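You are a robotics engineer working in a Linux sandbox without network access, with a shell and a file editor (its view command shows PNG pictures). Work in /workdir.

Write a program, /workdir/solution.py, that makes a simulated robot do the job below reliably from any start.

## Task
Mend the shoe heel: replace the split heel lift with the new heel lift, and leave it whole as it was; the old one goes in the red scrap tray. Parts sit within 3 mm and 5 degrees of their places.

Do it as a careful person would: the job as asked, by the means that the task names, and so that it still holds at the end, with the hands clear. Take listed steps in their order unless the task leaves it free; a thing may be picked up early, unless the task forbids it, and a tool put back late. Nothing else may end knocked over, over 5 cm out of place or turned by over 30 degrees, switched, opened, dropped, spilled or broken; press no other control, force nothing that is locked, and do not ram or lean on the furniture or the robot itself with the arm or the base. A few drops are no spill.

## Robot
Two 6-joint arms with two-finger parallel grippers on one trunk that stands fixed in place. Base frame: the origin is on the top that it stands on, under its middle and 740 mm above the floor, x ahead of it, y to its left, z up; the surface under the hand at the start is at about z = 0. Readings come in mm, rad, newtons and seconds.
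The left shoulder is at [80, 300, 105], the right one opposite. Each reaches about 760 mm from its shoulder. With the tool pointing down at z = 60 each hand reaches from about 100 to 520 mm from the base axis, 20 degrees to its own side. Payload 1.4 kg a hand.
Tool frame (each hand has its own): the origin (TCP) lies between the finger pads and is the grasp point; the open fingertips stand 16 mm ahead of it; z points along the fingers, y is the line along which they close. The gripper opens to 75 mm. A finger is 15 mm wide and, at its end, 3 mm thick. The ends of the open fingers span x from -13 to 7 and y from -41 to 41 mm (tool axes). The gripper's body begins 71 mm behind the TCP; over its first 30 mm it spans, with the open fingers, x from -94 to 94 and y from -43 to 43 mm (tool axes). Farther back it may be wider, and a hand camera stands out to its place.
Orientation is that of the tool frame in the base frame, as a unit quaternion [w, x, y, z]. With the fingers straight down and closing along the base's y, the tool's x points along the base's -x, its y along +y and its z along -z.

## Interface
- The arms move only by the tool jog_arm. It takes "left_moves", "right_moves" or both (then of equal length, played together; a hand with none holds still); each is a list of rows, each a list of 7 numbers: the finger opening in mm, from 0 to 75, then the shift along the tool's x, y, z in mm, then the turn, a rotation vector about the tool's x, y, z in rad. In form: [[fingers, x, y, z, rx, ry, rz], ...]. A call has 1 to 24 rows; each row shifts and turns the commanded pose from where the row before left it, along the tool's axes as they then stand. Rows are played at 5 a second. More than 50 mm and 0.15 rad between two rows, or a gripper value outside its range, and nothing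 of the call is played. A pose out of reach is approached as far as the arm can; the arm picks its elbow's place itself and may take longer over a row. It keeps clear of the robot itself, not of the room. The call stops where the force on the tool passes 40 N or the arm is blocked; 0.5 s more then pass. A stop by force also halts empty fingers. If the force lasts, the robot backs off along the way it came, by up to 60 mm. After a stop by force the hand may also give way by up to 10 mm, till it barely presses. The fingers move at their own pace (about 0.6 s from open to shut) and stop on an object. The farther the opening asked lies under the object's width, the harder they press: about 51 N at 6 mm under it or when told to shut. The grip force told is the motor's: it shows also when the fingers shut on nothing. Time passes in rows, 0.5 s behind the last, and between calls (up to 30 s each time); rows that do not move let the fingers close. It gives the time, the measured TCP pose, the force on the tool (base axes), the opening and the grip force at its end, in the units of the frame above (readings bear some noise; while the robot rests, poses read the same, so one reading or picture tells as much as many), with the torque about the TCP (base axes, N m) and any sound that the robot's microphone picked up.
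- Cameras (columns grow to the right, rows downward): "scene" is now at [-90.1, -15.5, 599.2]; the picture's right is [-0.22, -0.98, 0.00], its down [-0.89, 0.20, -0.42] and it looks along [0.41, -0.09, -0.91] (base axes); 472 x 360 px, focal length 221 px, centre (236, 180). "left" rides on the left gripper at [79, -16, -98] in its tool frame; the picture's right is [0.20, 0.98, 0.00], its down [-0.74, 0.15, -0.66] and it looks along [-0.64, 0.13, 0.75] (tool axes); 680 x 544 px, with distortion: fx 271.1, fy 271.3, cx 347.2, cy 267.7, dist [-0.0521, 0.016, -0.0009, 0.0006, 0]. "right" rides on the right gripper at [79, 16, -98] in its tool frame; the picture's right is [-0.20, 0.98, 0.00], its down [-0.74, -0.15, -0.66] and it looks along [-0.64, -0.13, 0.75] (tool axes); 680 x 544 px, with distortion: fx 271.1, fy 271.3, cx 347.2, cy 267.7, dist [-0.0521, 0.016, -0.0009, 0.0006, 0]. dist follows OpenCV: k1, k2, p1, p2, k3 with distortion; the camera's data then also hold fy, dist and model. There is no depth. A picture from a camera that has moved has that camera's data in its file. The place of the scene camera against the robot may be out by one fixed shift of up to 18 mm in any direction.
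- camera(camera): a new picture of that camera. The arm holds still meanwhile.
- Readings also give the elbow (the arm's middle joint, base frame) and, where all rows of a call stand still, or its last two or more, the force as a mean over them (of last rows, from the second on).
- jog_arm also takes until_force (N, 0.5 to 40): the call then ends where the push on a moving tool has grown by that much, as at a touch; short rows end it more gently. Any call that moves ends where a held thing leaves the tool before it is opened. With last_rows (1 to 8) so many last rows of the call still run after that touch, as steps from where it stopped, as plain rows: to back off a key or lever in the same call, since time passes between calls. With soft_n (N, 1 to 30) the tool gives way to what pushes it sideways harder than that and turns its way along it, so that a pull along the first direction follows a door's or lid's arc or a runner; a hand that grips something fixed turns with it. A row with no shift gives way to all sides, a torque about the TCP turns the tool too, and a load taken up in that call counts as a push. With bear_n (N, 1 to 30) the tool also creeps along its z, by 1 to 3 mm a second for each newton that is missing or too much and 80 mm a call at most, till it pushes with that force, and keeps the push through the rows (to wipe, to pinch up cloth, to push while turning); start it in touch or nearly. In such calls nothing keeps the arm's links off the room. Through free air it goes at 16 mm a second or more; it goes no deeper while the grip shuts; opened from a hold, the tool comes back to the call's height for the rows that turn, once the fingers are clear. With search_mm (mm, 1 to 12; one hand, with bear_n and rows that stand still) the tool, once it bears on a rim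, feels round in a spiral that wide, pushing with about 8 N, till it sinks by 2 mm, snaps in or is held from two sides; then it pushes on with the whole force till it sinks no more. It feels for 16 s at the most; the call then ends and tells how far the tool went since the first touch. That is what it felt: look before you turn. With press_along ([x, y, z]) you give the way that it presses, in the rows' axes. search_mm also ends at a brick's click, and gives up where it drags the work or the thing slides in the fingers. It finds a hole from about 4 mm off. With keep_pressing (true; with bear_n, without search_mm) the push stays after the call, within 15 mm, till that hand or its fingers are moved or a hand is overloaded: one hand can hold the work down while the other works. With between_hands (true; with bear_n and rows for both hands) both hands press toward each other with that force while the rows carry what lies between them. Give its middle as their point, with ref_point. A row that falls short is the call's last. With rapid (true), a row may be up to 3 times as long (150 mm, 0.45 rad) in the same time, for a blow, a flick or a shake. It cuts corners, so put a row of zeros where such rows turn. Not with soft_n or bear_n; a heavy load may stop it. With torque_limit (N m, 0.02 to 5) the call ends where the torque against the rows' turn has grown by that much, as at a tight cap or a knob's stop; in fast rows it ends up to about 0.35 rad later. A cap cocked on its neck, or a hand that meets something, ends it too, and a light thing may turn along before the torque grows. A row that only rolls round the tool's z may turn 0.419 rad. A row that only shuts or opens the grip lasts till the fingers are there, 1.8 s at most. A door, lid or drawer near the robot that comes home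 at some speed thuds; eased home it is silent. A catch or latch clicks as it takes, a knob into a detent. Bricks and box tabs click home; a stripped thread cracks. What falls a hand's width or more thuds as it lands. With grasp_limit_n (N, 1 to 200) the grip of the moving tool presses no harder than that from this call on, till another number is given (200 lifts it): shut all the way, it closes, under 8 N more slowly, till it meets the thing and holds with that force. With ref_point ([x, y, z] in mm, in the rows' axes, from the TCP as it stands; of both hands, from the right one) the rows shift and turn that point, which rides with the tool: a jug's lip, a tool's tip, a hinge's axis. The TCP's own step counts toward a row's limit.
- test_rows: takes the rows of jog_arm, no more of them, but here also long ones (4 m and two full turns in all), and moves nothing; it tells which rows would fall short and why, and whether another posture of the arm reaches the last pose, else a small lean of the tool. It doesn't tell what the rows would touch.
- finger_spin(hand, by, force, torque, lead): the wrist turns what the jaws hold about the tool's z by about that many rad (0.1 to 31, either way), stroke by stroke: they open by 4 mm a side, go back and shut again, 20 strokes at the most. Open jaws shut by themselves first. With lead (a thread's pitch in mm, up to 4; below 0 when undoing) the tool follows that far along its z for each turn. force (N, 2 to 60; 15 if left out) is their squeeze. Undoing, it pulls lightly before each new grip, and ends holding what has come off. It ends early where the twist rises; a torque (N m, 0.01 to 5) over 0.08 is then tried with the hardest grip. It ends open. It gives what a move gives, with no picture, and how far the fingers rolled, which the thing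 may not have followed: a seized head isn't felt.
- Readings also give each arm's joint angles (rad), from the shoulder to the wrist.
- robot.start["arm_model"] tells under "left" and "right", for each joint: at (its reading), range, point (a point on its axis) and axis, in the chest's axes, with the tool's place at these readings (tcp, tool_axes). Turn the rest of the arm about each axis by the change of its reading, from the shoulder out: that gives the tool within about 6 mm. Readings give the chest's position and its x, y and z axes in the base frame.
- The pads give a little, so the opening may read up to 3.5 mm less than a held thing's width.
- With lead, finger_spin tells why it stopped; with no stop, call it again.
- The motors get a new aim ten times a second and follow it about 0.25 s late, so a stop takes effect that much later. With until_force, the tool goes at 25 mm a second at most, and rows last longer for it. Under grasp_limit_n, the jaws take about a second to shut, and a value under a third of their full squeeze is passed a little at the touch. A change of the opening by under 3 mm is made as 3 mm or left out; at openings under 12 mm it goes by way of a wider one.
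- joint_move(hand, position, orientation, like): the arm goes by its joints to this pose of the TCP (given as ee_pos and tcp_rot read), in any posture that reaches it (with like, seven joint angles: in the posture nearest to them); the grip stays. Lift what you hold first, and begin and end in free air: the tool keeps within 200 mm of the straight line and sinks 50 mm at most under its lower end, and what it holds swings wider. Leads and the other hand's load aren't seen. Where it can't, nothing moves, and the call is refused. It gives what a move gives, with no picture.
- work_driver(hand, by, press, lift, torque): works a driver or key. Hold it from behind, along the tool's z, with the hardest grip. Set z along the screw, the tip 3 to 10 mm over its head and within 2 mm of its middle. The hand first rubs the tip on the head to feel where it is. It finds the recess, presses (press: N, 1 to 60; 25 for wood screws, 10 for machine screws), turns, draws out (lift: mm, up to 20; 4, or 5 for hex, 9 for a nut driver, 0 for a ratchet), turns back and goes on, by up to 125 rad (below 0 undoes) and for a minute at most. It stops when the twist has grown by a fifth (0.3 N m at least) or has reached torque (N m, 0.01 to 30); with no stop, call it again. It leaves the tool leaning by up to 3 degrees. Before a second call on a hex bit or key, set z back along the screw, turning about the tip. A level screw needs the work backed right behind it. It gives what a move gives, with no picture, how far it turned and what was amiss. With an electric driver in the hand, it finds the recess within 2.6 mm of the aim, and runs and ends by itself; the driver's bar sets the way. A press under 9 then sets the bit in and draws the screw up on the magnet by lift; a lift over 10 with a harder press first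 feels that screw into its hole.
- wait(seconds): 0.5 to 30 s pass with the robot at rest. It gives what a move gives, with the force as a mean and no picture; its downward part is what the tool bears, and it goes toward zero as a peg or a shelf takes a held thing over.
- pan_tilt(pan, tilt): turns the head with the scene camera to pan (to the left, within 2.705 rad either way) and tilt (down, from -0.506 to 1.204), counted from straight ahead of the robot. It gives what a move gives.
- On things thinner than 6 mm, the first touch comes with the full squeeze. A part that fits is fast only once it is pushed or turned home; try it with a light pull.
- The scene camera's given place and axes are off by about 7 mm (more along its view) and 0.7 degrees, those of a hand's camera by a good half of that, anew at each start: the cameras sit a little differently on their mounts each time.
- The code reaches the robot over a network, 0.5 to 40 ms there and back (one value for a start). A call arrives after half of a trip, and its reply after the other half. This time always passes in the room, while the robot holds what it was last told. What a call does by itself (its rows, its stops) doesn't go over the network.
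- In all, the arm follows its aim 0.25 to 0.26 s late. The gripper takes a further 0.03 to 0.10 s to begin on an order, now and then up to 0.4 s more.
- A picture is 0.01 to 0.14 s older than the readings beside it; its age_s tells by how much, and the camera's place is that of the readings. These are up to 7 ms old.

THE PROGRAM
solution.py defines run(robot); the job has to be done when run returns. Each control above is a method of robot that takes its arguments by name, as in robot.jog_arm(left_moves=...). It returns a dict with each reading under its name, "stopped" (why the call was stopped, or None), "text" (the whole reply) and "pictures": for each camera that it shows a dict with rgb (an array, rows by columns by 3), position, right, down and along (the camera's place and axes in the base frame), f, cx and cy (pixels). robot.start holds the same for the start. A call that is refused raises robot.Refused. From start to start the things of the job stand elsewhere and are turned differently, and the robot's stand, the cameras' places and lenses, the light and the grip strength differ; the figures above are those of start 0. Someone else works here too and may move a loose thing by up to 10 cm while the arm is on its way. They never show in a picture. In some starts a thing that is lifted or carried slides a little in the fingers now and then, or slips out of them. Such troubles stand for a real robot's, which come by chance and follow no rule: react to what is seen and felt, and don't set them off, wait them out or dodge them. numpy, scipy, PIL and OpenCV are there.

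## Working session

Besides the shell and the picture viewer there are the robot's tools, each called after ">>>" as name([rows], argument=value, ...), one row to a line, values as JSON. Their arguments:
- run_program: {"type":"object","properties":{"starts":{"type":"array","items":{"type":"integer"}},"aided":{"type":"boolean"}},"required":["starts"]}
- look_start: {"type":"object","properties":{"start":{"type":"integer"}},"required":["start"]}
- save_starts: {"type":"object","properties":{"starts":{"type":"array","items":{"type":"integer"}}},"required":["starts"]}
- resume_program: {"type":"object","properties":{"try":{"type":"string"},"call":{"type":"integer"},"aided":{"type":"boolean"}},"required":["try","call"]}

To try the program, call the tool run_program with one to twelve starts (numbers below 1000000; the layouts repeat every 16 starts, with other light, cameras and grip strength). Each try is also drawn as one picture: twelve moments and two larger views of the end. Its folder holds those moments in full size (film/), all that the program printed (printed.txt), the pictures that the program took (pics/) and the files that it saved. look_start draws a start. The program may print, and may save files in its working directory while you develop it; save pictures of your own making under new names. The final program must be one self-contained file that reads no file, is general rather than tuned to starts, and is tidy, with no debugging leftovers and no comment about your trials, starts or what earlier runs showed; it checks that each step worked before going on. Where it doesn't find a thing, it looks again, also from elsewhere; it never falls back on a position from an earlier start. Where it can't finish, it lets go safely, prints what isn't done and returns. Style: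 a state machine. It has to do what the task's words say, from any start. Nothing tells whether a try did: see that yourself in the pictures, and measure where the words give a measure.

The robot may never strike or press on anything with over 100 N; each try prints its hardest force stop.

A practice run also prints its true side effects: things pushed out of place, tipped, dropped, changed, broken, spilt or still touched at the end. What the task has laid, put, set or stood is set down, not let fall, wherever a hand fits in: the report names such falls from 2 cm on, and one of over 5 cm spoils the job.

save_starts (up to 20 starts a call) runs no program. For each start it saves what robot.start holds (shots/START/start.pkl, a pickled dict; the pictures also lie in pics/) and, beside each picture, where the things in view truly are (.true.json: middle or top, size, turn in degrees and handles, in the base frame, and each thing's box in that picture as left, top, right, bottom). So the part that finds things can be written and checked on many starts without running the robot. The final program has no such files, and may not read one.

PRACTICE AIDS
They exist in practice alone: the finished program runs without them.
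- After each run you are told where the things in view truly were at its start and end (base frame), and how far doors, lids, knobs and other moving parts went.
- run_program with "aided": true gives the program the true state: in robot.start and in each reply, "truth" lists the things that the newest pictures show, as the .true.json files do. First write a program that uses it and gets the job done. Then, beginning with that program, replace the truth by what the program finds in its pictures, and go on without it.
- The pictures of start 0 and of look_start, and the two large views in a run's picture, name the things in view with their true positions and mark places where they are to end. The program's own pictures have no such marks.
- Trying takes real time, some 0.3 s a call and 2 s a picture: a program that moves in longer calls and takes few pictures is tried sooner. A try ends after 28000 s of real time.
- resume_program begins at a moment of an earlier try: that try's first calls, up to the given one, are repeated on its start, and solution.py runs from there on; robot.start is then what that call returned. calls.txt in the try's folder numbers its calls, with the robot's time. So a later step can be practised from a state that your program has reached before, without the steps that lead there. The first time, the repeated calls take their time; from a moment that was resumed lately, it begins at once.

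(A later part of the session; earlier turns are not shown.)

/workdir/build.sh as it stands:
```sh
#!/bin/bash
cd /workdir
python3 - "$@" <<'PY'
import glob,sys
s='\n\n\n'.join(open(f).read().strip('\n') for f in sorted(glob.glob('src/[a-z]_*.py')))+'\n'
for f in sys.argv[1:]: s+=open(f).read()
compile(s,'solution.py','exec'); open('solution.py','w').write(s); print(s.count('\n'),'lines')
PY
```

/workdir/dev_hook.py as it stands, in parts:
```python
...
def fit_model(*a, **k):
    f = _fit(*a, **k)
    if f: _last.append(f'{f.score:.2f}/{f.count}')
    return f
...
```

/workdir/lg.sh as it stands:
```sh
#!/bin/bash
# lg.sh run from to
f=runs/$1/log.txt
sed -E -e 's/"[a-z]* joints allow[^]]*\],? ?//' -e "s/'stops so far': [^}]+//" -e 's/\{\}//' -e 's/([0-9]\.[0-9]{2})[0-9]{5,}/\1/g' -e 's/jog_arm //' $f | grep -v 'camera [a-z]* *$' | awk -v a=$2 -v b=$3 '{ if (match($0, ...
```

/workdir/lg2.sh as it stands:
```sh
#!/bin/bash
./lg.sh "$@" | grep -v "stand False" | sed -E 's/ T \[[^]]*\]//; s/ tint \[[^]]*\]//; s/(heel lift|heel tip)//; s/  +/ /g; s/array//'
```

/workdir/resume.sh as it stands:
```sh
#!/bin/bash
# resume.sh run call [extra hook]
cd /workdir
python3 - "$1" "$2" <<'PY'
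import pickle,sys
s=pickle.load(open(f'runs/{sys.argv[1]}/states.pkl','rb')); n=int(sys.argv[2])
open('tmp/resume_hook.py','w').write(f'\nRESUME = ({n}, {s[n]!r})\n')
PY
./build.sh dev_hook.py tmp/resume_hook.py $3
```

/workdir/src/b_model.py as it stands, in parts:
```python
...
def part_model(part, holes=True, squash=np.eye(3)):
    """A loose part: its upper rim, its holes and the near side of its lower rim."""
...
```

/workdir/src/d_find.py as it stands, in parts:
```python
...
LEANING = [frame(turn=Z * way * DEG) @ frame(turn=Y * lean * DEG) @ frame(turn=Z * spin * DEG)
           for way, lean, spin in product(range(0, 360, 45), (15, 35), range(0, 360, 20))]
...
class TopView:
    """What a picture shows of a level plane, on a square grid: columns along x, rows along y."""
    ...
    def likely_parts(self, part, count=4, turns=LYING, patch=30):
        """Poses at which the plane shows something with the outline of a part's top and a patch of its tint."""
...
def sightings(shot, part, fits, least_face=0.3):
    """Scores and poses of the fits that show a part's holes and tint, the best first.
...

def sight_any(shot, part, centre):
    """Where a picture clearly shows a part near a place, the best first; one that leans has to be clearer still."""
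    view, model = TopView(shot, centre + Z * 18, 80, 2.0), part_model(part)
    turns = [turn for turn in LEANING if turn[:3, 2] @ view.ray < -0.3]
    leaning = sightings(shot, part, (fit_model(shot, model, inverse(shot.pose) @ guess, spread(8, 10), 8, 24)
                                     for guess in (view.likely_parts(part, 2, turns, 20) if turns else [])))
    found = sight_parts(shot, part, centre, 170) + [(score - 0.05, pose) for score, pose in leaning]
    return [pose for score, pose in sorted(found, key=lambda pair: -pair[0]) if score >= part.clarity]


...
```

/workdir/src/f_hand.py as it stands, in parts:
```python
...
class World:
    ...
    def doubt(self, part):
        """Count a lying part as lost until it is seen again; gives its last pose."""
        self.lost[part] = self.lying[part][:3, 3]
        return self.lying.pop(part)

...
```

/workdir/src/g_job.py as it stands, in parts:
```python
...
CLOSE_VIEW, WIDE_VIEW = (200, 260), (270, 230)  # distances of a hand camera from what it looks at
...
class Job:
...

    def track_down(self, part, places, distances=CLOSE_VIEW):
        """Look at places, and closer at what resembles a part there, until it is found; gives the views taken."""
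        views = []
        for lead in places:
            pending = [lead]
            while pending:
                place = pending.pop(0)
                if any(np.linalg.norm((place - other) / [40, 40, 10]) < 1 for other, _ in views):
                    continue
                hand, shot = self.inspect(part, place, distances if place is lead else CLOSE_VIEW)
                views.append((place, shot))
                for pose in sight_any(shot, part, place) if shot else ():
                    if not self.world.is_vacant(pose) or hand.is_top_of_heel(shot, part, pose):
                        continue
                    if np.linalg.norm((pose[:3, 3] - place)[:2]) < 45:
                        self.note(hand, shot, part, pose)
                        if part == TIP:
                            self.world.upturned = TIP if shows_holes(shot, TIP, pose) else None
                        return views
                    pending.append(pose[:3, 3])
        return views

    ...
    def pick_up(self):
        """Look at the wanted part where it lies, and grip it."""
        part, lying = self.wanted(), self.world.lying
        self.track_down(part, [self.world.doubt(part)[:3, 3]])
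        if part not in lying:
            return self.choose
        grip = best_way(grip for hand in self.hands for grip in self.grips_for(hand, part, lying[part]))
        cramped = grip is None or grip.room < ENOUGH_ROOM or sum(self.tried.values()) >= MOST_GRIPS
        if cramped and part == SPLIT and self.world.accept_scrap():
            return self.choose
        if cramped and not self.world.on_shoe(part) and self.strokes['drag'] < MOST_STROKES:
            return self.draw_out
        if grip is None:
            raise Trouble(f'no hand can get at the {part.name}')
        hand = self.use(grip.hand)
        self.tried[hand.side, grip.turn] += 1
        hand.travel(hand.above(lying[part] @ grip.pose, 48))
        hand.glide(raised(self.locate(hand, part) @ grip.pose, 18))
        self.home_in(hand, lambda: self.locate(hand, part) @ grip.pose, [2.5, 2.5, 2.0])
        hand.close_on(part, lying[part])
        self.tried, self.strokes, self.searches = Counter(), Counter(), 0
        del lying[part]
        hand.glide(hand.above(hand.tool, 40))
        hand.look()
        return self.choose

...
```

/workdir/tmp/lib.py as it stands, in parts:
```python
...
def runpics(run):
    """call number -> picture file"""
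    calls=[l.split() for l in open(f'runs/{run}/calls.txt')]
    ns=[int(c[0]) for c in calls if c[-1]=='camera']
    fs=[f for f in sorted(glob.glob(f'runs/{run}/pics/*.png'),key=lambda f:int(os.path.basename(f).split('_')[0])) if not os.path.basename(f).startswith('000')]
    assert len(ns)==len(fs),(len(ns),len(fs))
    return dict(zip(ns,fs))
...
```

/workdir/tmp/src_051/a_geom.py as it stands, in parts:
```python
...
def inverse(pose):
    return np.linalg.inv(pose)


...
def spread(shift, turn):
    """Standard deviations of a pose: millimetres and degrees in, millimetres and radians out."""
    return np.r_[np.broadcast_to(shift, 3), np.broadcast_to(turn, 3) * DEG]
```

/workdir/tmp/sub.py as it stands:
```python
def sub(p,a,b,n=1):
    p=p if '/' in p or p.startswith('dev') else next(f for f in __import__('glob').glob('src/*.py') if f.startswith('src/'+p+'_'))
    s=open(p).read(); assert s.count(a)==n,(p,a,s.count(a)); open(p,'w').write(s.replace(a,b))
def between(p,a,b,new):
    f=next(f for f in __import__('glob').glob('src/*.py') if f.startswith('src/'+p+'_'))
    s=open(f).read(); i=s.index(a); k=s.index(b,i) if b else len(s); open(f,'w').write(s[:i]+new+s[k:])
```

```bash
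cd /workdir && ./lg2.sh 061_start188 29 75 | cut -c1-230 | grep -v "^ #"
```

```text
== search rubber t=0 #29
 stand True 0.90/173 [217.1 -28.5 102. ] -89.7 off [ 0. -0. -0.2 -2.6 0.1 -0.1] 
 inspect rubber [214.9 -29.8 127.7] left
 sighted 0.83/69 0.36/56 0.81/69 0.74/68 0.61/69 0.80/70 [(0.74, [216.0, -53.0, 127.0], 15), (0.61, [113.0, -121.0, 135.0], 7)]
 stand True 0.94/191 [214.7 -31. 102. ] -89.8 off [ 0. -0. -0.2 -2.6 0.1 -0.1] 
 inspect rubber [215.2 -30.2 0. ] left
 sighted 0.75/69 0.72/72 0.76/75 0.65/69 0.76/73 0.54/70 [(0.76, [178.0, -20.0, 2.0], 14), (0.76, [231.0, -16.0, -3.0], 5), (0.65, [181.0, -102.0, -3.0], 0), (0.54, [180.0, -61.0, -5.0], 3)]
 sighted 0.83/71 0.82/67 0.88/70 0.73/75 [(0.88, [63.0, -294.0, 0.0], 2), (0.83, [538.0, 371.0, 1.0], 2), (0.82, [289.0, -88.0, 2.0], 2), (0.73, [749.0, 454.0, 1.0], 2)]
 sighted 0.68/79 0.74/71 0.85/69 0.77/70 [(0.85, [63.0, -293.0, 0.0], 1), (0.77, [73.0, 297.0, 1.0], 0), (0.74, [545.0, 381.0, 1.0], 2), (0.68, [293.0, -75.0, 1.0], 2)]
 stand True 0.89/69 [212.6 -32.7 102. ] -90.1 off [ 0. 0. -0.2 -2.8 -0.6 -0.1] 
 inspect rubber [305.2 -30.2 0. ] left
 sighted 0.83/71 0.62/69 0.85/68 0.72/74 0.71/78 0.73/65 [(0.85, [241.0, -23.0, 5.0], 9), (0.73, [244.0, -15.0, 2.0], 7), (0.72, [233.0, -105.0, -1.0], 6), (0.71, [186.0, -14.0, 2.0], 6)]
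 stand True 0.97/89 [213.9 -29.6 102.1] -90.3 off [ 0. 0. -0.1 -2.5 0.6 -0.1] 
 inspect rubber [125.2 -30.2 0. ] left
 sighted 0.67/68 0.58/56 0.68/70 0.63/59 0.62/54 0.61/64 [(0.68, [176.0, -18.0, 6.0], 3), (0.63, [179.0, -98.0, 5.0], 8), (0.61, [177.0, -44.0, -4.0], 8)]
 stand True 0.97/63 [215.5 -33.8 102.1] -90.0 off [ 0. 0. -0.1 -3.1 -0.2 -0. ] 
 inspect rubber [215.2 59.8 0. ] left
 sighted 0.80/70 0.80/60 0.82/65 0.78/71 0.78/55 [(0.82, [231.0, -15.0, -1.0], 5), (0.78, [243.0, -9.0, 2.0], 7), (0.78, [181.0, -23.0, -1.0], 7)]
 inspect rubber [ 215.2 -120.2 0. ] None
 stand True 0.93/84 [217. -35.6 102.1] -89.9 off [ 0. 0. -0. -3.7 -0.5 0. ] 
 inspect rubber [285.2 40. 0.7] left
 sighted 0.76/71 0.80/69 0.67/66 0.39/78 0.47/67 [(0.8, [231.0, -24.0, 1.0], 5), (0.67, [185.0, -22.0, 1.0], 3), (0.47, [185.0, -49.0, 3.0], 1), (0.39, [187.0, -96.0, 0.0], 6)]
 inspect rubber [ 304.5 -170.1 0.7] right
 sighted 0.59/62 0.66/74 0.36/55 [(0.66, [229.0, -100.0, -2.0], 11), (0.36, [225.0, -29.0, 2.0], 6)]
 stand True 0.93/75 [217. -32.4 101.9] -90.1 off [ 0. -0.1 -0.2 -3. 0.2 0.1] 
 inspect rubber [289.3 -88.3 1.9] left
 sighted 0.85/72 0.70/72 0.73/72 0.63/72 0.75/58 0.53/74 [(0.75, [253.0, -96.0, 5.0], 7), (0.73, [244.0, -24.0, 5.0], 3), (0.63, [239.0, -95.0, 1.0], 1), (0.53, [192.0, -18.0, 1.0], 5)]
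 stand True 0.90/108 [214.1 -28.9 102.1] -89.9 off [ 0. 0. 0.1 -2.6 0.2 0.1] 
 inspect rubber [ 214.7 -104.8 102.7] left
 sighted 0.92/75 0.37/40 0.74/76 0.70/69 0.67/69 0.73/66 [(0.74, [228.0, -75.0, 104.0], 3), (0.73, [83.0, -259.0, 102.0], 5), (0.7, [103.0, -217.0, 103.0], 12), (0.67, [119.0, -171.0, 102.0], 12)
 tracked rubber 10 [220.1 -66.6 119.3]
== pick_up rubber t=117.1 #59
 stand True 0.92/147 [216.7 -28.2 102. ] -89.6 off [ 0. -0. -0. -2.8 0. 0.1] 
 inspect rubber [220.1 -66.6 119.3] left
 sighted 0.80/66 0.63/28 0.82/75 0.83/69 0.68/69 0.77/66 [(0.82, [223.0, -65.0, 115.0], 12), (0.68, [115.0, -152.0, 123.0], 4)]
 tracked rubber 1 
== search rubber t=119.6 #61
 stand True 0.90/178 [216.6 -28.4 102. ] -89.7 off [ 0. -0.1 -0.1 -2.7 0.1 0.1] 
 inspect rubber [216.7 -28.2 127. ] left
 sighted 0.93/69 0.68/39 0.74/69 0.70/70 0.61/69 0.76/70 [(0.74, [215.0, -52.0, 128.0], 16), (0.7, [106.0, -161.0, 127.0], 4), (0.61, [115.0, -116.0, 131.0], 4)]
 tracked rubber 1 [221. -63.4 122.4]
== pick_up rubber t=122.0 #63
 stand True 0.91/145 [214.3 -29.4 102. ] -90.0 off [ 0. -0.1 -0.1 -2.7 0.2 0.1] 
 inspect rubber [221. -63.4 122.4] left
 sighted 0.73/77 0.44/45 0.77/68 0.81/69 0.80/66 0.69/70 [(0.77, [219.0, -64.0, 118.0], 13), (0.69, [354.0, -184.0, 126.0], 1)]
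 tracked rubber 1 
== search rubber t=124.5 #65
 stand True 0.91/173 [216.8 -28.4 102. ] -89.7 off [ 0. -0.1 -0.1 -2.6 0.3 0.1] 
 inspect rubber [214.3 -29.4 127. ] left
 sighted 0.84/67 0.64/49 0.74/66 0.72/69 0.59/69 0.75/69 [(0.74, [215.0, -50.0, 127.0], 12), (0.72, [107.0, -161.0, 129.0], 6), (0.59, [111.0, -121.0, 128.0], 9)]
 stand True 0.87/99 [214. -29.4 102.1] -89.9 off [ 0. 0.1 0.1 -2.7 0.3 0.1] 
 inspect rubber [ 214.4 -104.4 102. ] left
 sighted 0.95/75 0.47/54 0.72/75 0.78/69 0.72/69 0.78/69 [(0.78, [114.0, -186.0, 96.0], 6), (0.72, [116.0, -175.0, 100.0], 10), (0.72, [230.0, -76.0, 102.0], 4)]
 tracked rubber 2 [220.2 -67.2 119.1]
== pick_up rubber t=129.7 #69
 stand True 0.93/142 [216.5 -28.1 102. ] -89.8 off [ 0. 0. -0. -2.7 0.2 0.1] 
 inspect rubber [220.2 -67.2 119.1] left
 sighted 0.78/66 0.60/29 0.76/74 0.75/69 0.78/66 0.68/69 [(0.78, [92.0, -233.0, 112.0], 7), (0.76, [223.0, -66.0, 112.0], 7), (0.75, [107.0, -191.0, 117.0], 9), (0.68, [116.0, -150.0, 122.0], 7)]
 tracked rubber 1 
== search rubber t=132.1 #71
 stand True 0.90/169 [217.1 -28.3 101.9] -89.7 off [ 0. -0.1 -0.2 -2.7 0.2 0.1] 
 inspect rubber [216.5 -28.1 127. ] left
 sighted 0.86/66 0.62/55 0.75/67 0.71/70 0.63/69 0.76/70 [(0.75, [215.0, -49.0, 129.0], 14), (0.71, [108.0, -161.0, 129.0], 7), (0.63, [115.0, -123.0, 128.0], 4)]
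 stand True 0.89/107 [213.6 -29.6 102.1] -90.0 off [ 0. 0. -0. -2.6 0.1 0.1] 
 inspect rubber [ 216.8 -103.1 102. ] left
 sighted 0.95/75 0.42/48 0.70/72 0.74/70 0.82/69 0.73/69 [(0.82, [110.0, -197.0, 94.0], 18), (0.74, [102.0, -215.0, 105.0], 13), (0.73, [116.0, -181.0, 97.0], 9), (0.7, [229.0, -79.0, 102.0], 2)]
 tracked rubber 2 [219.5 -67. 119.5]
== pick_up rubber t=137.3 #75
```

```bash
cd /workdir && cat > tmp/t.py <<'E'
exec(open('tmp/sub.py').read())
sub('d','''def sight_any(shot, part, centre):
    """Where a picture clearly shows a part near a place, the best first; one that leans has to be clearer still."""
    view, model = TopView(shot, centre + Z * 18, 80, 2.0), part_model(part)
    turns = [turn for turn in LEANING if turn[:3, 2] @ view.ray < -0.3]
    leaning = sightings(shot, part, (fit_model(shot, model, inverse(shot.pose) @ guess, spread(8, 10), 8, 24)
                                     for guess in (view.likely_parts(part, 2, turns, 20) if turns else [])))
''','''def sight_any(shot, part, centre, hints=()):
    """Where a picture clearly shows a part near a place, the best first; one that leans has to be clearer still."""
    view, model = TopView(shot, centre + Z * 18, 80, 2.0), part_model(part)
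    turns = [turn for turn in LEANING if turn[:3, 2] @ view.ray < -0.3]
    guesses = [*hints, *(view.likely_parts(part, 2, turns, 20) if turns else [])]
    leaning = sightings(shot, part, (fit_model(shot, model, inverse(shot.pose) @ guess, spread(8, 10), 8, 24)
                                     for guess in guesses))
''')
sub('g','''    def track_down(self, part, places, distances=CLOSE_VIEW):''','''    def track_down(self, part, places, distances=CLOSE_VIEW, hints=()):''')
sub('g','''sight_any(shot, part, place) if shot''','''sight_any(shot, part, place, hints) if shot''')
sub('g','''        self.track_down(part, [self.world.doubt(part)[:3, 3]])
''','''        last = self.world.doubt(part)
        self.track_down(part, [last[:3, 3]], hints=[last])
''')
E
python3 - < tmp/t.py && sed -i 's/_wrap(Job, .track_down., lambda s, o, part, \*a:/_wrap(Job, "track_down", lambda s, o, part, *a, **k:/' dev_hook.py && grep -n track_down dev_hook.py | cut -c1-120 && ./resume.sh 060_start188 29
```

```text
42:_wrap(Job, "track_down", lambda s, o, part, *a, **k: _p('    tracked', part.name, len(o), s.world.lying[part][:3, 3] 
1897 lines
```

>>> resume_program(try="060_start188", call=29, aided=true)

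```text
start 188: the program ran to its end; ended at 486 s after 220 calls; force stops 0; side effects: none; picture: runs/062_start188/film.png
truly, at the start (base frame, mm): new heel lift middle [248.0, 52.0, 6.0], turned 112.0 degrees; sound heel lift middle [200.0, -29.0, 120.0], turned -90.0 degrees; rubber heel tip middle [200.0, -30.0, 132.0], turned -90.0 degrees; split heel lift middle [200.0, -29.0, 108.0], turned -90.0 degrees; red scrap tray top [270.0, -400.0, 4.0], turned -90.0 degrees; leaflet middle [526.0, 205.0, 133.0], turned -95.0 degrees; narrow heel lift middle [262.0, 250.0, 22.0], turned 0.0 degrees; lift board middle [260.0, 200.0, 8.0], turned -90.0 degrees; red scrap tray middle [270.0, -400.0, 15.0], turned -90.0 degrees; mended loafer middle [528.0, -487.0, 44.0], turned -82.0 degrees; mended loafer middle [632.0, -473.0, 44.0], turned -82.0 degrees
truly, at the end (base frame, mm): new heel lift middle [248.0, 52.0, 6.0], turned 112.0 degrees; sound heel lift middle [200.0, -29.0, 120.0], turned -89.0 degrees; rubber heel tip middle [206.0, -64.0, 128.0], turned -104.0 degrees; split heel lift middle [200.0, -29.0, 108.0], turned -90.0 degrees; red scrap tray top [270.0, -400.0, 4.0], turned -90.0 degrees; red scrap tray middle [270.0, -400.0, 15.0], turned -90.0 degrees
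pick_up: the right hand met something
pick_up: the rubber heel tip is not where it was
pick_up: the right hand met something
pick_up: the rubber heel tip is not where it was
pick_up: the rubber heel tip is not where it was
pick_up: the right hand met something
pick_up: the rubber heel tip is not where it was
pick_up: the hand does not get close enough
pick_up: the rubber heel tip is not where it was
Not done: take the split lift off the heel; lay the split lift in the tray; put the new heel lift on; put the sound heel lift on; put the rubber heel tip on; press the tip home; check the mended heel.
search:rubber#29 pick_up:rubber#59! recover:rubber#83 pick_up:rubber#86! recover:rubber#97 pick_up:rubber#100! recover:rubber#128 pick_up:rubber#131! recover:rubber#142 pick_up:rubber#145! recover:rubber#155 pick_up:rubber#158! recover:rubber#182 pick_up:rubber#185! recover:rubber#196 pick_up:rubber#199! recover:rubber#228 pick_up:rubber#231! recover:rubber#242 recover:rubber#245
```

```bash
cd /workdir && ./lg2.sh 062_start188 59 135 | cut -c1-200 | grep -v "sighted\|joint_move"
```

```text
== pick_up rubber t=117.7 #59
 #60 120.2 left 4 [211.6, -25.2, 205.1] F [0.91, -2.43, 1.54] g 74.8 0.1 
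 stand True 0.92/142 [216.5 -28.3 102. ] -89.6 off [ 0. -0. -0.1 -2.8 0.1 0.1] 
 inspect rubber [220.3 -66.5 119.2] left
 tracked rubber 1 [222.6 -66.5 118.9]
 grips left []
 grips right [(7.9, 10, 90, 15), (7.5, 10, 90, 10), (7.4, 10, 90, 20), (7.0, 10, 90, 5)]
 #62 127.0 left 24 [104.2, 580.2, 185.5] F [0.9, 1.5, 1.7] g 74.8 0.1 
 #63 128.8 left 6 [-13.4, 559.6, 181.3] F [-0.34, 2.39, 1.96] g 74.8 0.0 
 #64 134.5 right 24 [217.4, -71.1, 213.9] F [1.0, 0.0, 2.3] g 75.1 0.1 
 #65 136.0 right 5 [217.4, -72.2, 185.3] F [1.39, 0.94, 1.41] g 75.1 0.0 
 part rubber 0.30/70 None
 #67 137.9 right 6 [198.1, -68.3, 159.6] F [1.54, 0.81, 1.49] g 75.1 0.2 
 part rubber 0.97/69 (([199.7, -60.2, 125.2]), -99, 25, [-1.08, -0.20, -0.28])
 #69 139.4 right 4 [195.5, -67.0, 148.9] F [0.76, -0.41, 5.02] g 75.1 0.0 
 approach err [-0.7 -0.3 5.6]
 part rubber 0.96/68 (([199.4, -60.7, 124.8]), -99, 26, [-1.07, -0.20, -0.28])
 #71 140.8 right 4 [196.9, -65.8, 148.0] F [0.06, -0.19, 5.46] g 74.8 0.0 
 approach err [0.9 1.8 4.8]
 part rubber 0.97/64 (([201.4, -61.7, 124.2]), -99, 25, [-1.05, -0.20, -0.28])
 #73 142.3 right 4 [197.1, -65.7, 147.7] F [-0.01, -0.22, 6.35] g 74.8 0.0 
 approach err [-0.6 2.7 5.3]
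 part rubber 0.96/64 (([201.8, -61.9, 124.1]), -99, 25, [-1.07, -0.20, -0.28])
 #75 143.7 right 4 [197.5, -65.8, 147.5] F [-0.2, 0.22, 6.68] g 74.8 0.1 
 approach err [-0.5 2.6 5.6]
 part rubber 0.96/64 (([201.5, -62.2, 124.4]), -99, 25, [-1.08, -0.20, -0.28])
 #78 145.9 right 4 [197.8, -66.1, 147.4] F [-0.6, -0.14, 7.69] g 74.8 0.0 
 approach err [0.1 3. 5.3]
 part rubber 0.96/64 (([201.7, -62. , 124.5]), -99, 25, [-1.07, -0.20, -0.28])
 #81 148.3 right 5 [198.9, -67.0, 147.8] F [0.12, -0.49, 9.25] g 74.8 0.1 
 approach err [1.1 1.7 5.1]
 part rubber 0.97/65 (([201.2, -62.2, 123.9]), -99, 25, [-1.07, -0.20, -0.28])
 #83 149.9 right 5 [198.9, -67.3, 147.8] F [-0.53, -0.62, 10.81] g 74.8 0.1 
 !! Trouble('the right hand met something') 
== recover rubber t=149.9 #83
 #85 151.8 right 3 [198.9, -66.9, 148.3] F [-0.32, -0.44, 4.52] g 74.8 0.1 
 #86 153.5 right 6 [199.7, -66.2, 191.4] F [-0.71, -0.96, -1.72] g 75.1 0.0 
== pick_up rubber t=153.5 #86
 #87 159.1 right 24 [-13.5, -569.8, 213.6] F [0.8, 1.7, -2.5] g 75.1 0.0 
 #88 160.6 right 5 [-13.0, -566.1, 171.2] F [-0.76, -2.03, 1.08] g 75.1 0.0 
 #89 166.0 left 24 [309.6, 73.6, 204.1] F [-2.3, 1.7, -2.6] g 74.8 0.1 
 #90 167.7 left 6 [190.4, -20.9, 208.5] F [-1.5, 2.56, -2.46] g 74.8 0.0 
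 stand True 0.93/157 [215.4 -29.3 102. ] -89.9 off [ 0. -0. -0.1 -2.8 0.1 0.1] 
 inspect rubber [201.2 -62.2 123.9] left
 tracked rubber 1 [220.7 -66.1 120.5]
 grips left []
 grips right [(7.3, 11, -90, 0), (7.2, 12, -90, -10), (6.1, 12, -90, -20), (4.7, 12, 90, 15)]
 #92 174.6 left 24 [108.3, 576.5, 186.5] F [0.7, 2.3, 0.7] g 74.8 0.0 
 #93 176.3 left 6 [-11.9, 558.1, 182.7] F [-0.29, 2.27, 1.73] g 74.8 0.0 
 #95 182.6 right 24 [315.8, -380.1, 203.6] F [1.8, -1.1, 1.4] g 75.1 0.2 
 #96 186.9 right 19 [222.6, -77.2, 174.3] F [1.37, 1.2, 1.03] g 75.1 0.1 
 part rubber 0.55/65 None
 !! Trouble('the rubber is not where it was') 
== recover rubber t=186.9 #97
 #99 189.0 right 3 [223.6, -77.8, 174.0] F [0.0, 0.07, 0.39] g 75.1 0.0 
 #100 190.3 right 4 [224.3, -78.2, 192.4] F [-1.04, -0.95, -1.61] g 75.1 0.0 
== pick_up rubber t=190.3 #100
 #101 195.7 right 24 [217.5, -515.5, 185.4] F [-0.7, 0.9, -0.6] g 75.1 0.1 
 #102 199.0 right 14 [-13.1, -570.2, 184.7] F [0.49, 1.82, -2.18] g 75.1 0.0 
 #103 204.4 left 24 [324.5, 76.8, 201.4] F [-2.5, 1.8, -2.8] g 74.8 0.0 
 #104 206.1 left 6 [211.0, -26.4, 204.0] F [-1.55, 2.12, -2.67] g 74.8 0.0 
 stand True 0.92/140 [215.2 -29.3 102. ] -90.0 off [ 0. -0. -0.1 -2.7 0. 0.1] 
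 inspect rubber [220.7 -66.1 120.5] left
 tracked rubber 1 [220.7 -67. 119.6]
 grips left []
 grips right [(3.8, 11, 90, 15), (3.4, 5, 180, 30), (3.3, 11, 90, 10), (3.2, 11, 90, 20)]
 #106 213.0 left 24 [107.4, 577.8, 186.8] F [0.9, 2.9, 1.8] g 74.8 0.3 
 #107 214.7 left 6 [-10.0, 558.9, 182.7] F [-0.42, 2.39, 1.75] g 74.8 0.1 
 #108 220.3 right 24 [218.4, -75.9, 203.3] F [1.1, 1.6, 1.4] g 75.1 0.1 
 #109 221.4 right 3 [217.7, -76.4, 178.9] F [1.2, 1.22, 1.52] g 75.1 0.0 
 part rubber 0.36/70 None
 #112 223.8 right 5 [198.7, -69.5, 157.7] F [1.34, 0.34, 1.68] g 75.1 0.0 
 part rubber 0.97/69 (([199.3, -60.6, 124.9]), -99, 25, [-1.05, -0.20, -0.28])
 #114 225.3 right 4 [197.8, -68.1, 148.8] F [0.45, 0.08, 5.83] g 75.1 0.0 
 approach err [ 2. -0.5 6.6]
 part rubber 0.97/68 (([200.6, -61.3, 125.4]), -99, 26, [-1.04, -0.20, -0.28])
 #117 227.5 right 4 [198.5, -66.9, 148.5] F [-0.08, -0.17, 6.14] g 74.8 0.1 
 approach err [1.5 1.1 5.6]
 part rubber 0.96/67 (([201.5, -61.8, 124.9]), -99, 25, [-1.08, -0.20, -0.28])
 #119 228.9 right 4 [198.9, -66.4, 148.0] F [0.01, -0.57, 6.83] g 74.8 0.0 
 approach err [0.9 2.3 5. ]
 part rubber 0.97/64 (([201.1, -61.5, 124.3]), -99, 25, [-1.07, -0.20, -0.28])
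 #121 230.3 right 4 [198.6, -66.5, 148.0] F [-0.63, -0.95, 8.89] g 74.8 0.1 
 approach err [1. 1.7 5.6]
 part rubber 0.97/64 (([201.3, -61.9, 124.2]), -99, 25, [-1.07, -0.20, -0.28])
 #123 232.0 right 5 [198.7, -66.4, 147.5] F [-0.3, -0.84, 9.85] g 74.8 0.1 
 approach err [1.1 2.5 5.9]
 part rubber 0.97/64 (([201.3, -61.7, 124.5]), -99, 25, [-1.07, -0.20, -0.28])
 #126 234.2 right 4 [198.9, -66.6, 147.5] F [-0.13, -1.5, 10.89] g 74.8 0.0 
 approach err [1. 1.8 5.2]
 part rubber 0.96/64 (([201.6, -61.9, 123.4]), -100, 25, [-1.05, -0.20, -0.28])
 #128 235.8 right 5 [198.9, -66.4, 147.2] F [0.17, -1.15, 11.31] g 74.8 0.1 
 !! Trouble('the right hand met something') 
== recover rubber t=235.8 #128
 #130 237.7 right 3 [199.2, -66.2, 147.8] F [-0.56, -0.65, 5.22] g 74.8 0.0 
 #131 239.4 right 6 [199.6, -65.7, 191.3] F [-0.73, -1.13, -1.75] g 75.1 0.1 
== pick_up rubber t=239.4 #131
 #132 244.9 right 24 [-11.1, -571.2, 214.2] F [0.6, 1.4, -1.9] g 75.1 0.1 
 #133 246.5 right 5 [-11.0, -565.4, 170.0] F [-0.12, -2.19, 1.38] g 75.1 0.2 
 #134 251.9 left 24 [310.5, 74.6, 202.6] F [-2.9, 1.8, -3.0] g 74.8 0.2 
 #135 253.6 left 6 [194.0, -21.5, 206.0] F [-1.18, 2.52, -2.36] g 74.8 0.1 
 stand True 0.92/156 [215.7 -28.6 102. ] -89.9 off [ 0. -0. -0.1 -2.6 0.2 0.1] 
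 inspect rubber [201.6 -61.9 123.4] left
 tracked rubber 1 [222.2 -65.1 119.3]
 grips left []
 grips right [(2.4, 12, -90, -10), (2.3, 11, -90, 0), (1.8, 3, 180, 30), (1.7, 2, 180, 20)]
```

```bash
cd /workdir && ./build.sh && awk 'length>120{print FILENAME": "FNR": "length}' solution.py; python3 -m pyflakes solution.py 2>/dev/null; grep -n -i "truth\|open(\|pickle\|debug\|trial\|start [0-9]" solution.py; python3 - <<'E'
import ast,re,collections
s=open('/workdir/solution.py').read(); t=ast.parse(s)
names=set()
for n in ast.walk(t):
    if isinstance(n,(ast.FunctionDef,ast.ClassDef)): names.add(n.name)
    if isinstance(n,ast.Name) and isinstance(n.ctx,ast.Store): names.add(n.id)
    if isinstance(n,ast.Attribute) and isinstance(n.ctx,ast.Store): names.add(n.attr)
    if isinstance(n,ast.alias): names.add(n.asname or n.name)
c=collections.Counter(re.findall(r'\w+',s))
print('once:',[n for n in names if c[n]<2])
E
cp solution.py tmp/solution_063.py
```

```text
1808 lines
359:        table = table[self.is_open(pixels) & (np.abs(table - WOOD) < [1.0, 0.22, 0.25]).all(axis=1)]
373:    def is_open(self, pixels, border=3):
432:        self.keep = shot.is_open(shot.project(carry(pose, edges[:, 0:3])))
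552:        self.open = shot.is_open(pixels)
once: []
```

>>> run_program(starts=[224,225,226,227,228,229,230,231,232,233,234,235])

```text
start 224: the program ran to its end; ended at 298 s after 199 calls; force stops 0; side effects: none; picture: runs/063_start224/film.png
truly, at the start (base frame, mm): new heel lift middle [407.0, 247.0, 6.0], turned 49.0 degrees; sound heel lift middle [250.0, 71.0, 120.0], turned -90.0 degrees; rubber heel tip middle [250.0, 70.0, 132.0], turned -90.0 degrees; split heel lift middle [250.0, 71.0, 108.0], turned -90.0 degrees; red scrap tray top [320.0, -300.0, 4.0], turned -90.0 degrees; red scrap tray middle [320.0, -300.0, 15.0], turned -90.0 degrees; narrow heel lift middle [312.0, 350.0, 22.0], turned 0.0 degrees; lift board middle [310.0, 300.0, 8.0], turned -90.0 degrees; leaflet middle [608.0, 265.0, 133.0], turned -88.0 degrees; mended loafer middle [578.0, -387.0, 44.0], turned -82.0 degrees; mended loafer middle [682.0, -373.0, 44.0], turned -82.0 degrees
truly, at the end (base frame, mm): new heel lift middle [249.0, 71.0, 108.0], turned -90.0 degrees; sound heel lift middle [250.0, 70.0, 120.0], turned -90.0 degrees; rubber heel tip middle [250.0, 70.0, 132.0], turned -90.0 degrees; split heel lift middle [318.0, -307.0, 10.0], turned 178.0 degrees; red scrap tray top [320.0, -300.0, 4.0], turned -90.0 degrees; narrow heel lift middle [312.0, 350.0, 22.0], turned 0.0 degrees
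The heel is mended and the split lift lies in the tray.

start 225: the program ran to its end; ended at 339 s after 219 calls; force stops 0; side effects: none; picture: runs/063_start225/film.png
truly, at the start (base frame, mm): new heel lift middle [216.0, 308.0, 6.0], turned 168.0 degrees; sound heel lift middle [250.0, 171.0, 120.0], turned -90.0 degrees; rubber heel tip middle [250.0, 170.0, 132.0], turned -90.0 degrees; split heel lift middle [250.0, 171.0, 108.0], turned -90.0 degrees; red scrap tray top [320.0, -200.0, 4.0], turned -90.0 degrees; red scrap tray middle [320.0, -200.0, 15.0], turned -90.0 degrees; mended loafer middle [578.0, -287.0, 44.0], turned -82.0 degrees; lift board middle [310.0, 400.0, 8.0], turned -90.0 degrees; narrow heel lift middle [312.0, 450.0, 22.0], turned 0.0 degrees; leaflet middle [518.0, 474.0, 133.0], turned -98.0 degrees; mended loafer middle [682.0, -273.0, 44.0], turned -82.0 degrees
truly, at the end (base frame, mm): new heel lift middle [250.0, 171.0, 108.0], turned -90.0 degrees; sound heel lift middle [250.0, 171.0, 120.0], turned -90.0 degrees; rubber heel tip middle [250.0, 170.0, 132.0], turned -90.0 degrees; split heel lift middle [329.0, -199.0, 10.0], turned -160.0 degrees; red scrap tray top [320.0, -200.0, 4.0], turned -90.0 degrees; narrow heel lift middle [312.0, 450.0, 22.0], turned 0.0 degrees; lift board middle [310.0, 400.0, 8.0], turned -90.0 degrees
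The heel is mended and the split lift lies in the tray.

start 226: the program ran to its end; ended at 330 s after 211 calls; force stops 0; side effects: none; picture: runs/063_start226/film.png
truly, at the start (base frame, mm): new heel lift middle [195.0, 198.0, 6.0], turned 155.0 degrees; sound heel lift middle [250.0, 71.0, 120.0], turned -90.0 degrees; rubber heel tip middle [250.0, 70.0, 132.0], turned -90.0 degrees; split heel lift middle [250.0, 71.0, 108.0], turned -90.0 degrees; red scrap tray top [320.0, -300.0, 4.0], turned -90.0 degrees; red scrap tray middle [320.0, -300.0, 15.0], turned -90.0 degrees; narrow heel lift middle [312.0, 350.0, 22.0], turned 0.0 degrees; lift board middle [310.0, 300.0, 8.0], turned -90.0 degrees; leaflet middle [607.0, 388.0, 133.0], turned -104.0 degrees; mended loafer middle [578.0, -387.0, 44.0], turned -82.0 degrees; mended loafer middle [682.0, -373.0, 44.0], turned -82.0 degrees
truly, at the end (base frame, mm): new heel lift middle [249.0, 71.0, 108.0], turned -90.0 degrees; sound heel lift middle [250.0, 70.0, 120.0], turned -90.0 degrees; rubber heel tip middle [250.0, 70.0, 132.0], turned -90.0 degrees; split heel lift middle [319.0, -307.0, 10.0], turned 178.0 degrees; red scrap tray top [320.0, -300.0, 4.0], turned -90.0 degrees; narrow heel lift middle [312.0, 350.0, 22.0], turned 0.0 degrees
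The heel is mended and the split lift lies in the tray.

start 227: the program ran to its end; ended at 337 s after 220 calls; force stops 0; side effects: none; picture: runs/063_start227/film.png
truly, at the start (base frame, mm): new heel lift middle [187.0, 155.0, 6.0], turned -6.0 degrees; sound heel lift middle [250.0, 71.0, 120.0], turned -90.0 degrees; rubber heel tip middle [250.0, 70.0, 132.0], turned -90.0 degrees; split heel lift middle [250.0, 71.0, 108.0], turned -90.0 degrees; red scrap tray top [320.0, -300.0, 4.0], turned -90.0 degrees; red scrap tray middle [320.0, -300.0, 15.0], turned -90.0 degrees; narrow heel lift middle [312.0, 350.0, 22.0], turned 0.0 degrees; lift board middle [310.0, 300.0, 8.0], turned -90.0 degrees; leaflet middle [588.0, 236.0, 133.0], turned -81.0 degrees; mended loafer middle [578.0, -387.0, 44.0], turned -82.0 degrees; mended loafer middle [682.0, -373.0, 44.0], turned -82.0 degrees
truly, at the end (base frame, mm): new heel lift middle [250.0, 71.0, 108.0], turned -90.0 degrees; sound heel lift middle [250.0, 70.0, 120.0], turned -90.0 degrees; rubber heel tip middle [250.0, 70.0, 132.0], turned -89.0 degrees; split heel lift middle [313.0, -308.0, 10.0], turned 177.0 degrees; red scrap tray top [320.0, -300.0, 4.0], turned -90.0 degrees; narrow heel lift middle [312.0, 350.0, 22.0], turned 0.0 degrees
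The heel is mended and the split lift lies in the tray.

start 228: the program ran to its end; ended at 293 s after 196 calls; force stops 0; side effects: none; picture: runs/063_start228/film.png
truly, at the start (base frame, mm): new heel lift middle [184.0, 164.0, 6.0], turned -144.0 degrees; sound heel lift middle [250.0, 71.0, 120.0], turned -90.0 degrees; rubber heel tip middle [250.0, 70.0, 132.0], turned -90.0 degrees; split heel lift middle [250.0, 71.0, 108.0], turned -90.0 degrees; red scrap tray top [320.0, -300.0, 4.0], turned -90.0 degrees; red scrap tray middle [320.0, -300.0, 15.0], turned -90.0 degrees; narrow heel lift middle [312.0, 350.0, 22.0], turned 0.0 degrees; lift board middle [310.0, 300.0, 8.0], turned -90.0 degrees; leaflet middle [585.0, 238.0, 133.0], turned -94.0 degrees; mended loafer middle [578.0, -387.0, 44.0], turned -82.0 degrees; mended loafer middle [682.0, -373.0, 44.0], turned -82.0 degrees
truly, at the end (base frame, mm): new heel lift middle [249.0, 71.0, 108.0], turned -90.0 degrees; sound heel lift middle [250.0, 71.0, 120.0], turned -90.0 degrees; rubber heel tip middle [250.0, 70.0, 132.0], turned -90.0 degrees; split heel lift middle [320.0, -306.0, 10.0], turned 178.0 degrees; red scrap tray top [320.0, -300.0, 4.0], turned -90.0 degrees; narrow heel lift middle [312.0, 350.0, 22.0], turned 0.0 degrees; lift board middle [310.0, 300.0, 8.0], turned -90.0 degrees
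The heel is mended and the split lift lies in the tray.

start 229: the program ran to its end; ended at 336 s after 213 calls; force stops 0; side effects: none; picture: runs/063_start229/film.png
truly, at the start (base frame, mm): new heel lift middle [246.0, 182.0, 16.0], turned 16.0 degrees; sound heel lift middle [150.0, 21.0, 120.0], turned -90.0 degrees; rubber heel tip middle [150.0, 20.0, 132.0], turned -90.0 degrees; split heel lift middle [150.0, 21.0, 108.0], turned -90.0 degrees; red scrap tray top [220.0, -350.0, 4.0], turned -90.0 degrees; narrow heel lift middle [196.0, 294.0, 22.0], turned 6.0 degrees; lift board middle [199.0, 245.0, 8.0], turned -84.0 degrees; leaflet middle [475.0, 347.0, 133.0], turned -96.0 degrees; mended loafer middle [478.0, -437.0, 44.0], turned -82.0 degrees; red scrap tray middle [220.0, -350.0, 15.0], turned -90.0 degrees; mended loafer middle [582.0, -423.0, 44.0], turned -82.0 degrees
truly, at the end (base frame, mm): new heel lift middle [150.0, 21.0, 108.0], turned -90.0 degrees; sound heel lift middle [150.0, 20.0, 120.0], turned -90.0 degrees; rubber heel tip middle [150.0, 20.0, 132.0], turned -89.0 degrees; split heel lift middle [215.0, -355.0, 10.0], turned -158.0 degrees; red scrap tray top [220.0, -350.0, 4.0], turned -90.0 degrees; red scrap tray middle [220.0, -350.0, 15.0], turned -90.0 degrees; narrow heel lift middle [196.0, 294.0, 22.0], turned 6.0 degrees; lift board middle [199.0, 245.0, 8.0], turned -84.0 degrees
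put_on: the rubber heel tip missed the pins
The heel is mended and the split lift lies in the tray.

start 230: the program ran to its end; ended at 369 s after 236 calls; force stops 0; side effects: none; picture: runs/063_start230/film.png
truly, at the start (base frame, mm): new heel lift middle [371.0, 175.0, 10.0], turned 174.0 degrees; sound heel lift middle [200.0, 21.0, 120.0], turned -90.0 degrees; rubber heel tip middle [200.0, 20.0, 132.0], turned -90.0 degrees; split heel lift middle [200.0, 21.0, 108.0], turned -90.0 degrees; red scrap tray top [270.0, -350.0, 4.0], turned -90.0 degrees; red scrap tray middle [270.0, -350.0, 15.0], turned -90.0 degrees; narrow heel lift middle [252.0, 200.0, 22.0], turned 36.0 degrees; leaflet middle [569.0, 178.0, 133.0], turned -82.0 degrees; lift board middle [281.0, 159.0, 8.0], turned -54.0 degrees; mended loafer middle [528.0, -437.0, 44.0], turned -82.0 degrees; mended loafer middle [632.0, -423.0, 44.0], turned -82.0 degrees
truly, at the end (base frame, mm): new heel lift middle [200.0, 21.0, 108.0], turned -89.0 degrees; sound heel lift middle [201.0, 21.0, 120.0], turned -90.0 degrees; rubber heel tip middle [200.0, 20.0, 132.0], turned -90.0 degrees; split heel lift middle [266.0, -355.0, 10.0], turned 164.0 degrees; red scrap tray top [270.0, -350.0, 4.0], turned -90.0 degrees; red scrap tray middle [270.0, -350.0, 15.0], turned -90.0 degrees
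pick_up: the new heel lift slipped out of the fingers
The heel is mended and the split lift lies in the tray.

start 231: the program ran to its end; ended at 314 s after 211 calls; force stops 0; side effects: none; picture: runs/063_start231/film.png
truly, at the start (base frame, mm): new heel lift middle [261.0, 258.0, 6.0], turned -68.0 degrees; sound heel lift middle [200.0, 71.0, 120.0], turned -90.0 degrees; rubber heel tip middle [200.0, 70.0, 132.0], turned -90.0 degrees; split heel lift middle [200.0, 71.0, 108.0], turned -90.0 degrees; red scrap tray top [270.0, -300.0, 4.0], turned -90.0 degrees; leaflet middle [541.0, 242.0, 133.0], turned -87.0 degrees; red scrap tray middle [270.0, -300.0, 15.0], turned -90.0 degrees; mended loafer middle [528.0, -387.0, 44.0], turned -82.0 degrees; narrow heel lift middle [239.0, 384.0, 22.0], turned -33.0 degrees; lift board middle [211.0, 343.0, 8.0], turned -123.0 degrees; mended loafer middle [632.0, -373.0, 44.0], turned -82.0 degrees
truly, at the end (base frame, mm): new heel lift middle [200.0, 71.0, 108.0], turned -90.0 degrees; sound heel lift middle [200.0, 71.0, 120.0], turned -90.0 degrees; rubber heel tip middle [200.0, 70.0, 132.0], turned -91.0 degrees; split heel lift middle [263.0, -304.0, 10.0], turned 177.0 degrees; red scrap tray top [270.0, -300.0, 4.0], turned -90.0 degrees; narrow heel lift middle [239.0, 384.0, 22.0], turned -33.0 degrees; lift board middle [211.0, 343.0, 8.0], turned -123.0 degrees; red scrap tray middle [270.0, -300.0, 15.0], turned -90.0 degrees
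take_off: the split heel lift slipped out of the fingers
pick_up: the rubber heel tip is not where it was
The heel is mended and the split lift lies in the tray.

start 232: the program ran to its end; ended at 534 s after 333 calls; force stops 0; side effects: none; picture: runs/063_start232/film.png
truly, at the start (base frame, mm): new heel lift middle [171.0, 220.0, 12.0], turned 117.0 degrees; sound heel lift middle [250.0, 171.0, 120.0], turned -90.0 degrees; rubber heel tip middle [250.0, 170.0, 132.0], turned -90.0 degrees; split heel lift middle [250.0, 171.0, 108.0], turned -90.0 degrees; red scrap tray top [320.0, -200.0, 4.0], turned -90.0 degrees; leaflet middle [551.0, 323.0, 133.0], turned -109.0 degrees; red scrap tray middle [320.0, -200.0, 15.0], turned -90.0 degrees; lift board middle [310.0, 400.0, 8.0], turned -90.0 degrees; mended loafer middle [578.0, -287.0, 44.0], turned -82.0 degrees; narrow heel lift middle [312.0, 450.0, 22.0], turned 0.0 degrees; mended loafer middle [682.0, -273.0, 44.0], turned -82.0 degrees
truly, at the end (base frame, mm): new heel lift middle [250.0, 171.0, 108.0], turned -91.0 degrees; split heel lift middle [327.0, -203.0, 10.0], turned -164.0 degrees; red scrap tray top [320.0, -200.0, 4.0], turned -90.0 degrees; narrow heel lift middle [312.0, 450.0, 22.0], turned 0.0 degrees; lift board middle [310.0, 400.0, 8.0], turned -90.0 degrees
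put_on: the new heel lift is not where it was put
Not done: put the new heel lift on; put the sound heel lift on; put the rubber heel tip on; press the tip home; check the mended heel.

start 233: the program ran to its end; ended at 287 s after 195 calls; force stops 0; side effects: none; picture: runs/063_start233/film.png
truly, at the start (base frame, mm): new heel lift middle [215.0, 220.0, 6.0], turned -91.0 degrees; sound heel lift middle [250.0, 21.0, 120.0], turned -90.0 degrees; rubber heel tip middle [250.0, 20.0, 132.0], turned -90.0 degrees; split heel lift middle [250.0, 21.0, 108.0], turned -90.0 degrees; red scrap tray top [320.0, -350.0, 4.0], turned -90.0 degrees; narrow heel lift middle [312.0, 300.0, 22.0], turned 0.0 degrees; lift board middle [310.0, 250.0, 8.0], turned -90.0 degrees; red scrap tray middle [320.0, -350.0, 15.0], turned -90.0 degrees; leaflet middle [635.0, 338.0, 133.0], turned -87.0 degrees; mended loafer middle [578.0, -437.0, 44.0], turned -82.0 degrees; mended loafer middle [682.0, -423.0, 44.0], turned -82.0 degrees
truly, at the end (base frame, mm): new heel lift middle [249.0, 21.0, 108.0], turned -90.0 degrees; sound heel lift middle [250.0, 20.0, 120.0], turned -90.0 degrees; rubber heel tip middle [250.0, 20.0, 132.0], turned -90.0 degrees; split heel lift middle [326.0, -354.0, 10.0], turned 167.0 degrees; red scrap tray top [320.0, -350.0, 4.0], turned -90.0 degrees; red scrap tray middle [320.0, -350.0, 15.0], turned -90.0 degrees
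The heel is mended and the split lift lies in the tray.

start 234: the program ran to its end; ended at 357 s after 224 calls; force stops 0; side effects: none; picture: runs/063_start234/film.png
truly, at the start (base frame, mm): new heel lift middle [403.0, 280.0, 6.0], turned -179.0 degrees; sound heel lift middle [250.0, 71.0, 120.0], turned -90.0 degrees; rubber heel tip middle [250.0, 70.0, 132.0], turned -90.0 degrees; split heel lift middle [250.0, 71.0, 108.0], turned -90.0 degrees; red scrap tray top [320.0, -300.0, 4.0], turned -90.0 degrees; red scrap tray middle [320.0, -300.0, 15.0], turned -90.0 degrees; narrow heel lift middle [312.0, 350.0, 22.0], turned 0.0 degrees; lift board middle [310.0, 300.0, 8.0], turned -90.0 degrees; leaflet middle [568.0, 348.0, 133.0], turned -96.0 degrees; mended loafer middle [578.0, -387.0, 44.0], turned -82.0 degrees; mended loafer middle [682.0, -373.0, 44.0], turned -82.0 degrees
truly, at the end (base frame, mm): new heel lift middle [250.0, 71.0, 108.0], turned -90.0 degrees; sound heel lift middle [250.0, 70.0, 120.0], turned -90.0 degrees; rubber heel tip middle [250.0, 70.0, 132.0], turned -92.0 degrees; split heel lift middle [317.0, -306.0, 10.0], turned 179.0 degrees; red scrap tray top [320.0, -300.0, 4.0], turned -90.0 degrees; narrow heel lift middle [312.0, 350.0, 22.0], turned 0.0 degrees
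The heel is mended and the split lift lies in the tray.

start 235: the program ran to its end; ended at 287 s after 189 calls; force stops 0; side effects: none; picture: runs/063_start235/film.png
truly, at the start (base frame, mm): new heel lift middle [343.0, 168.0, 11.0], turned -6.0 degrees; sound heel lift middle [250.0, 71.0, 120.0], turned -90.0 degrees; rubber heel tip middle [250.0, 70.0, 132.0], turned -90.0 degrees; split heel lift middle [250.0, 71.0, 108.0], turned -90.0 degrees; red scrap tray top [320.0, -300.0, 4.0], turned -90.0 degrees; red scrap tray middle [320.0, -300.0, 15.0], turned -90.0 degrees; narrow heel lift middle [307.0, 344.0, 22.0], turned -6.0 degrees; lift board middle [300.0, 294.0, 8.0], turned -96.0 degrees; leaflet middle [550.0, 328.0, 133.0], turned -86.0 degrees; mended loafer middle [578.0, -387.0, 44.0], turned -82.0 degrees; mended loafer middle [682.0, -373.0, 44.0], turned -82.0 degrees
truly, at the end (base frame, mm): new heel lift middle [250.0, 71.0, 108.0], turned -90.0 degrees; sound heel lift middle [250.0, 70.0, 120.0], turned -91.0 degrees; rubber heel tip middle [250.0, 70.0, 132.0], turned -89.0 degrees; split heel lift middle [320.0, -303.0, 10.0], turned 177.0 degrees; red scrap tray top [320.0, -300.0, 4.0], turned -90.0 degrees; narrow heel lift middle [307.0, 344.0, 22.0], turned -6.0 degrees; lift board middle [300.0, 294.0, 8.0], turned -96.0 degrees
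The heel is mended and the split lift lies in the tray.
```

```bash
cd /workdir && cat > tmp/t.py <<'E'
exec(open('tmp/lib.py').read())
R='063_start232'; P=runpics(R); ks=list(P)
print(open(f'runs/{R}/calls.txt').read().split('\n')[140:200:1].__repr__()[:2000])
print({k:os.path.basename(v) for k,v in P.items() if 130<k<200})
E
python3 - < tmp/t.py
```

```text
['141 253.4 s jog_arm', '142 253.4 s camera', '143 255.5 s jog_arm', '144 257.0 s jog_arm', '145 258.1 s jog_arm', '146 259.5 s jog_arm', '147 261.0 s jog_arm', '148 266.5 s jog_arm', '149 269.0 s jog_arm', '150 274.8 s jog_arm', '151 278.7 s jog_arm', '152 278.7 s camera', '153 280.9 s joint_move', '154 283.6 s jog_arm', '155 283.6 s camera', '156 284.5 s joint_move', '157 285.8 s jog_arm', '158 285.8 s camera', '159 286.6 s joint_move', '160 288.2 s jog_arm', '161 288.2 s camera', '162 290.0 s jog_arm', '163 290.0 s camera', '164 291.9 s jog_arm', '165 293.7 s jog_arm', '166 293.7 s camera', '167 294.9 s joint_move', '168 300.3 s jog_arm', '169 302.6 s jog_arm', '170 302.6 s camera', '171 302.8 s camera', '172 304.6 s jog_arm', '173 304.7 s camera', '174 307.5 s jog_arm', '175 307.6 s camera', '176 321.9 s jog_arm', '177 322.6 s joint_move', '178 322.6 s camera', '179 324.9 s jog_arm', '180 324.9 s camera', '181 326.1 s jog_arm', '182 327.2 s jog_arm', '183 328.5 s jog_arm', '184 330.3 s jog_arm', '185 330.3 s camera', '186 331.2 s joint_move', '187 332.3 s jog_arm', '188 333.6 s jog_arm', '189 336.4 s jog_arm', '190 336.4 s camera', '191 339.0 s jog_arm', '192 339.0 s camera', '193 341.8 s jog_arm', '194 341.8 s camera', '195 344.4 s jog_arm', '196 344.4 s camera', '197 347.1 s jog_arm', '198 347.1 s camera', '199 349.9 s jog_arm', '200 349.9 s camera']
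{131: '158_right.png', 133: '160_right.png', 136: '163_right.png', 139: '167_right.png', 142: '170_right.png', 152: '182_left.png', 155: '185_left.png', 158: '188_left.png', 161: '191_left.png', 163: '194_left.png', 166: '197_left.png', 170: '201_left.png', 171: '202_left.png', 173: '204_left.png', 175: '207_left.png', 178: '210_left.png', 180: '213_left.png', 185: '218_left.png', 190: '223_left.png', 192: '225_left.png', 194: '227_left.png', 196: '230_left.png', 198: '232_left.png'}
```

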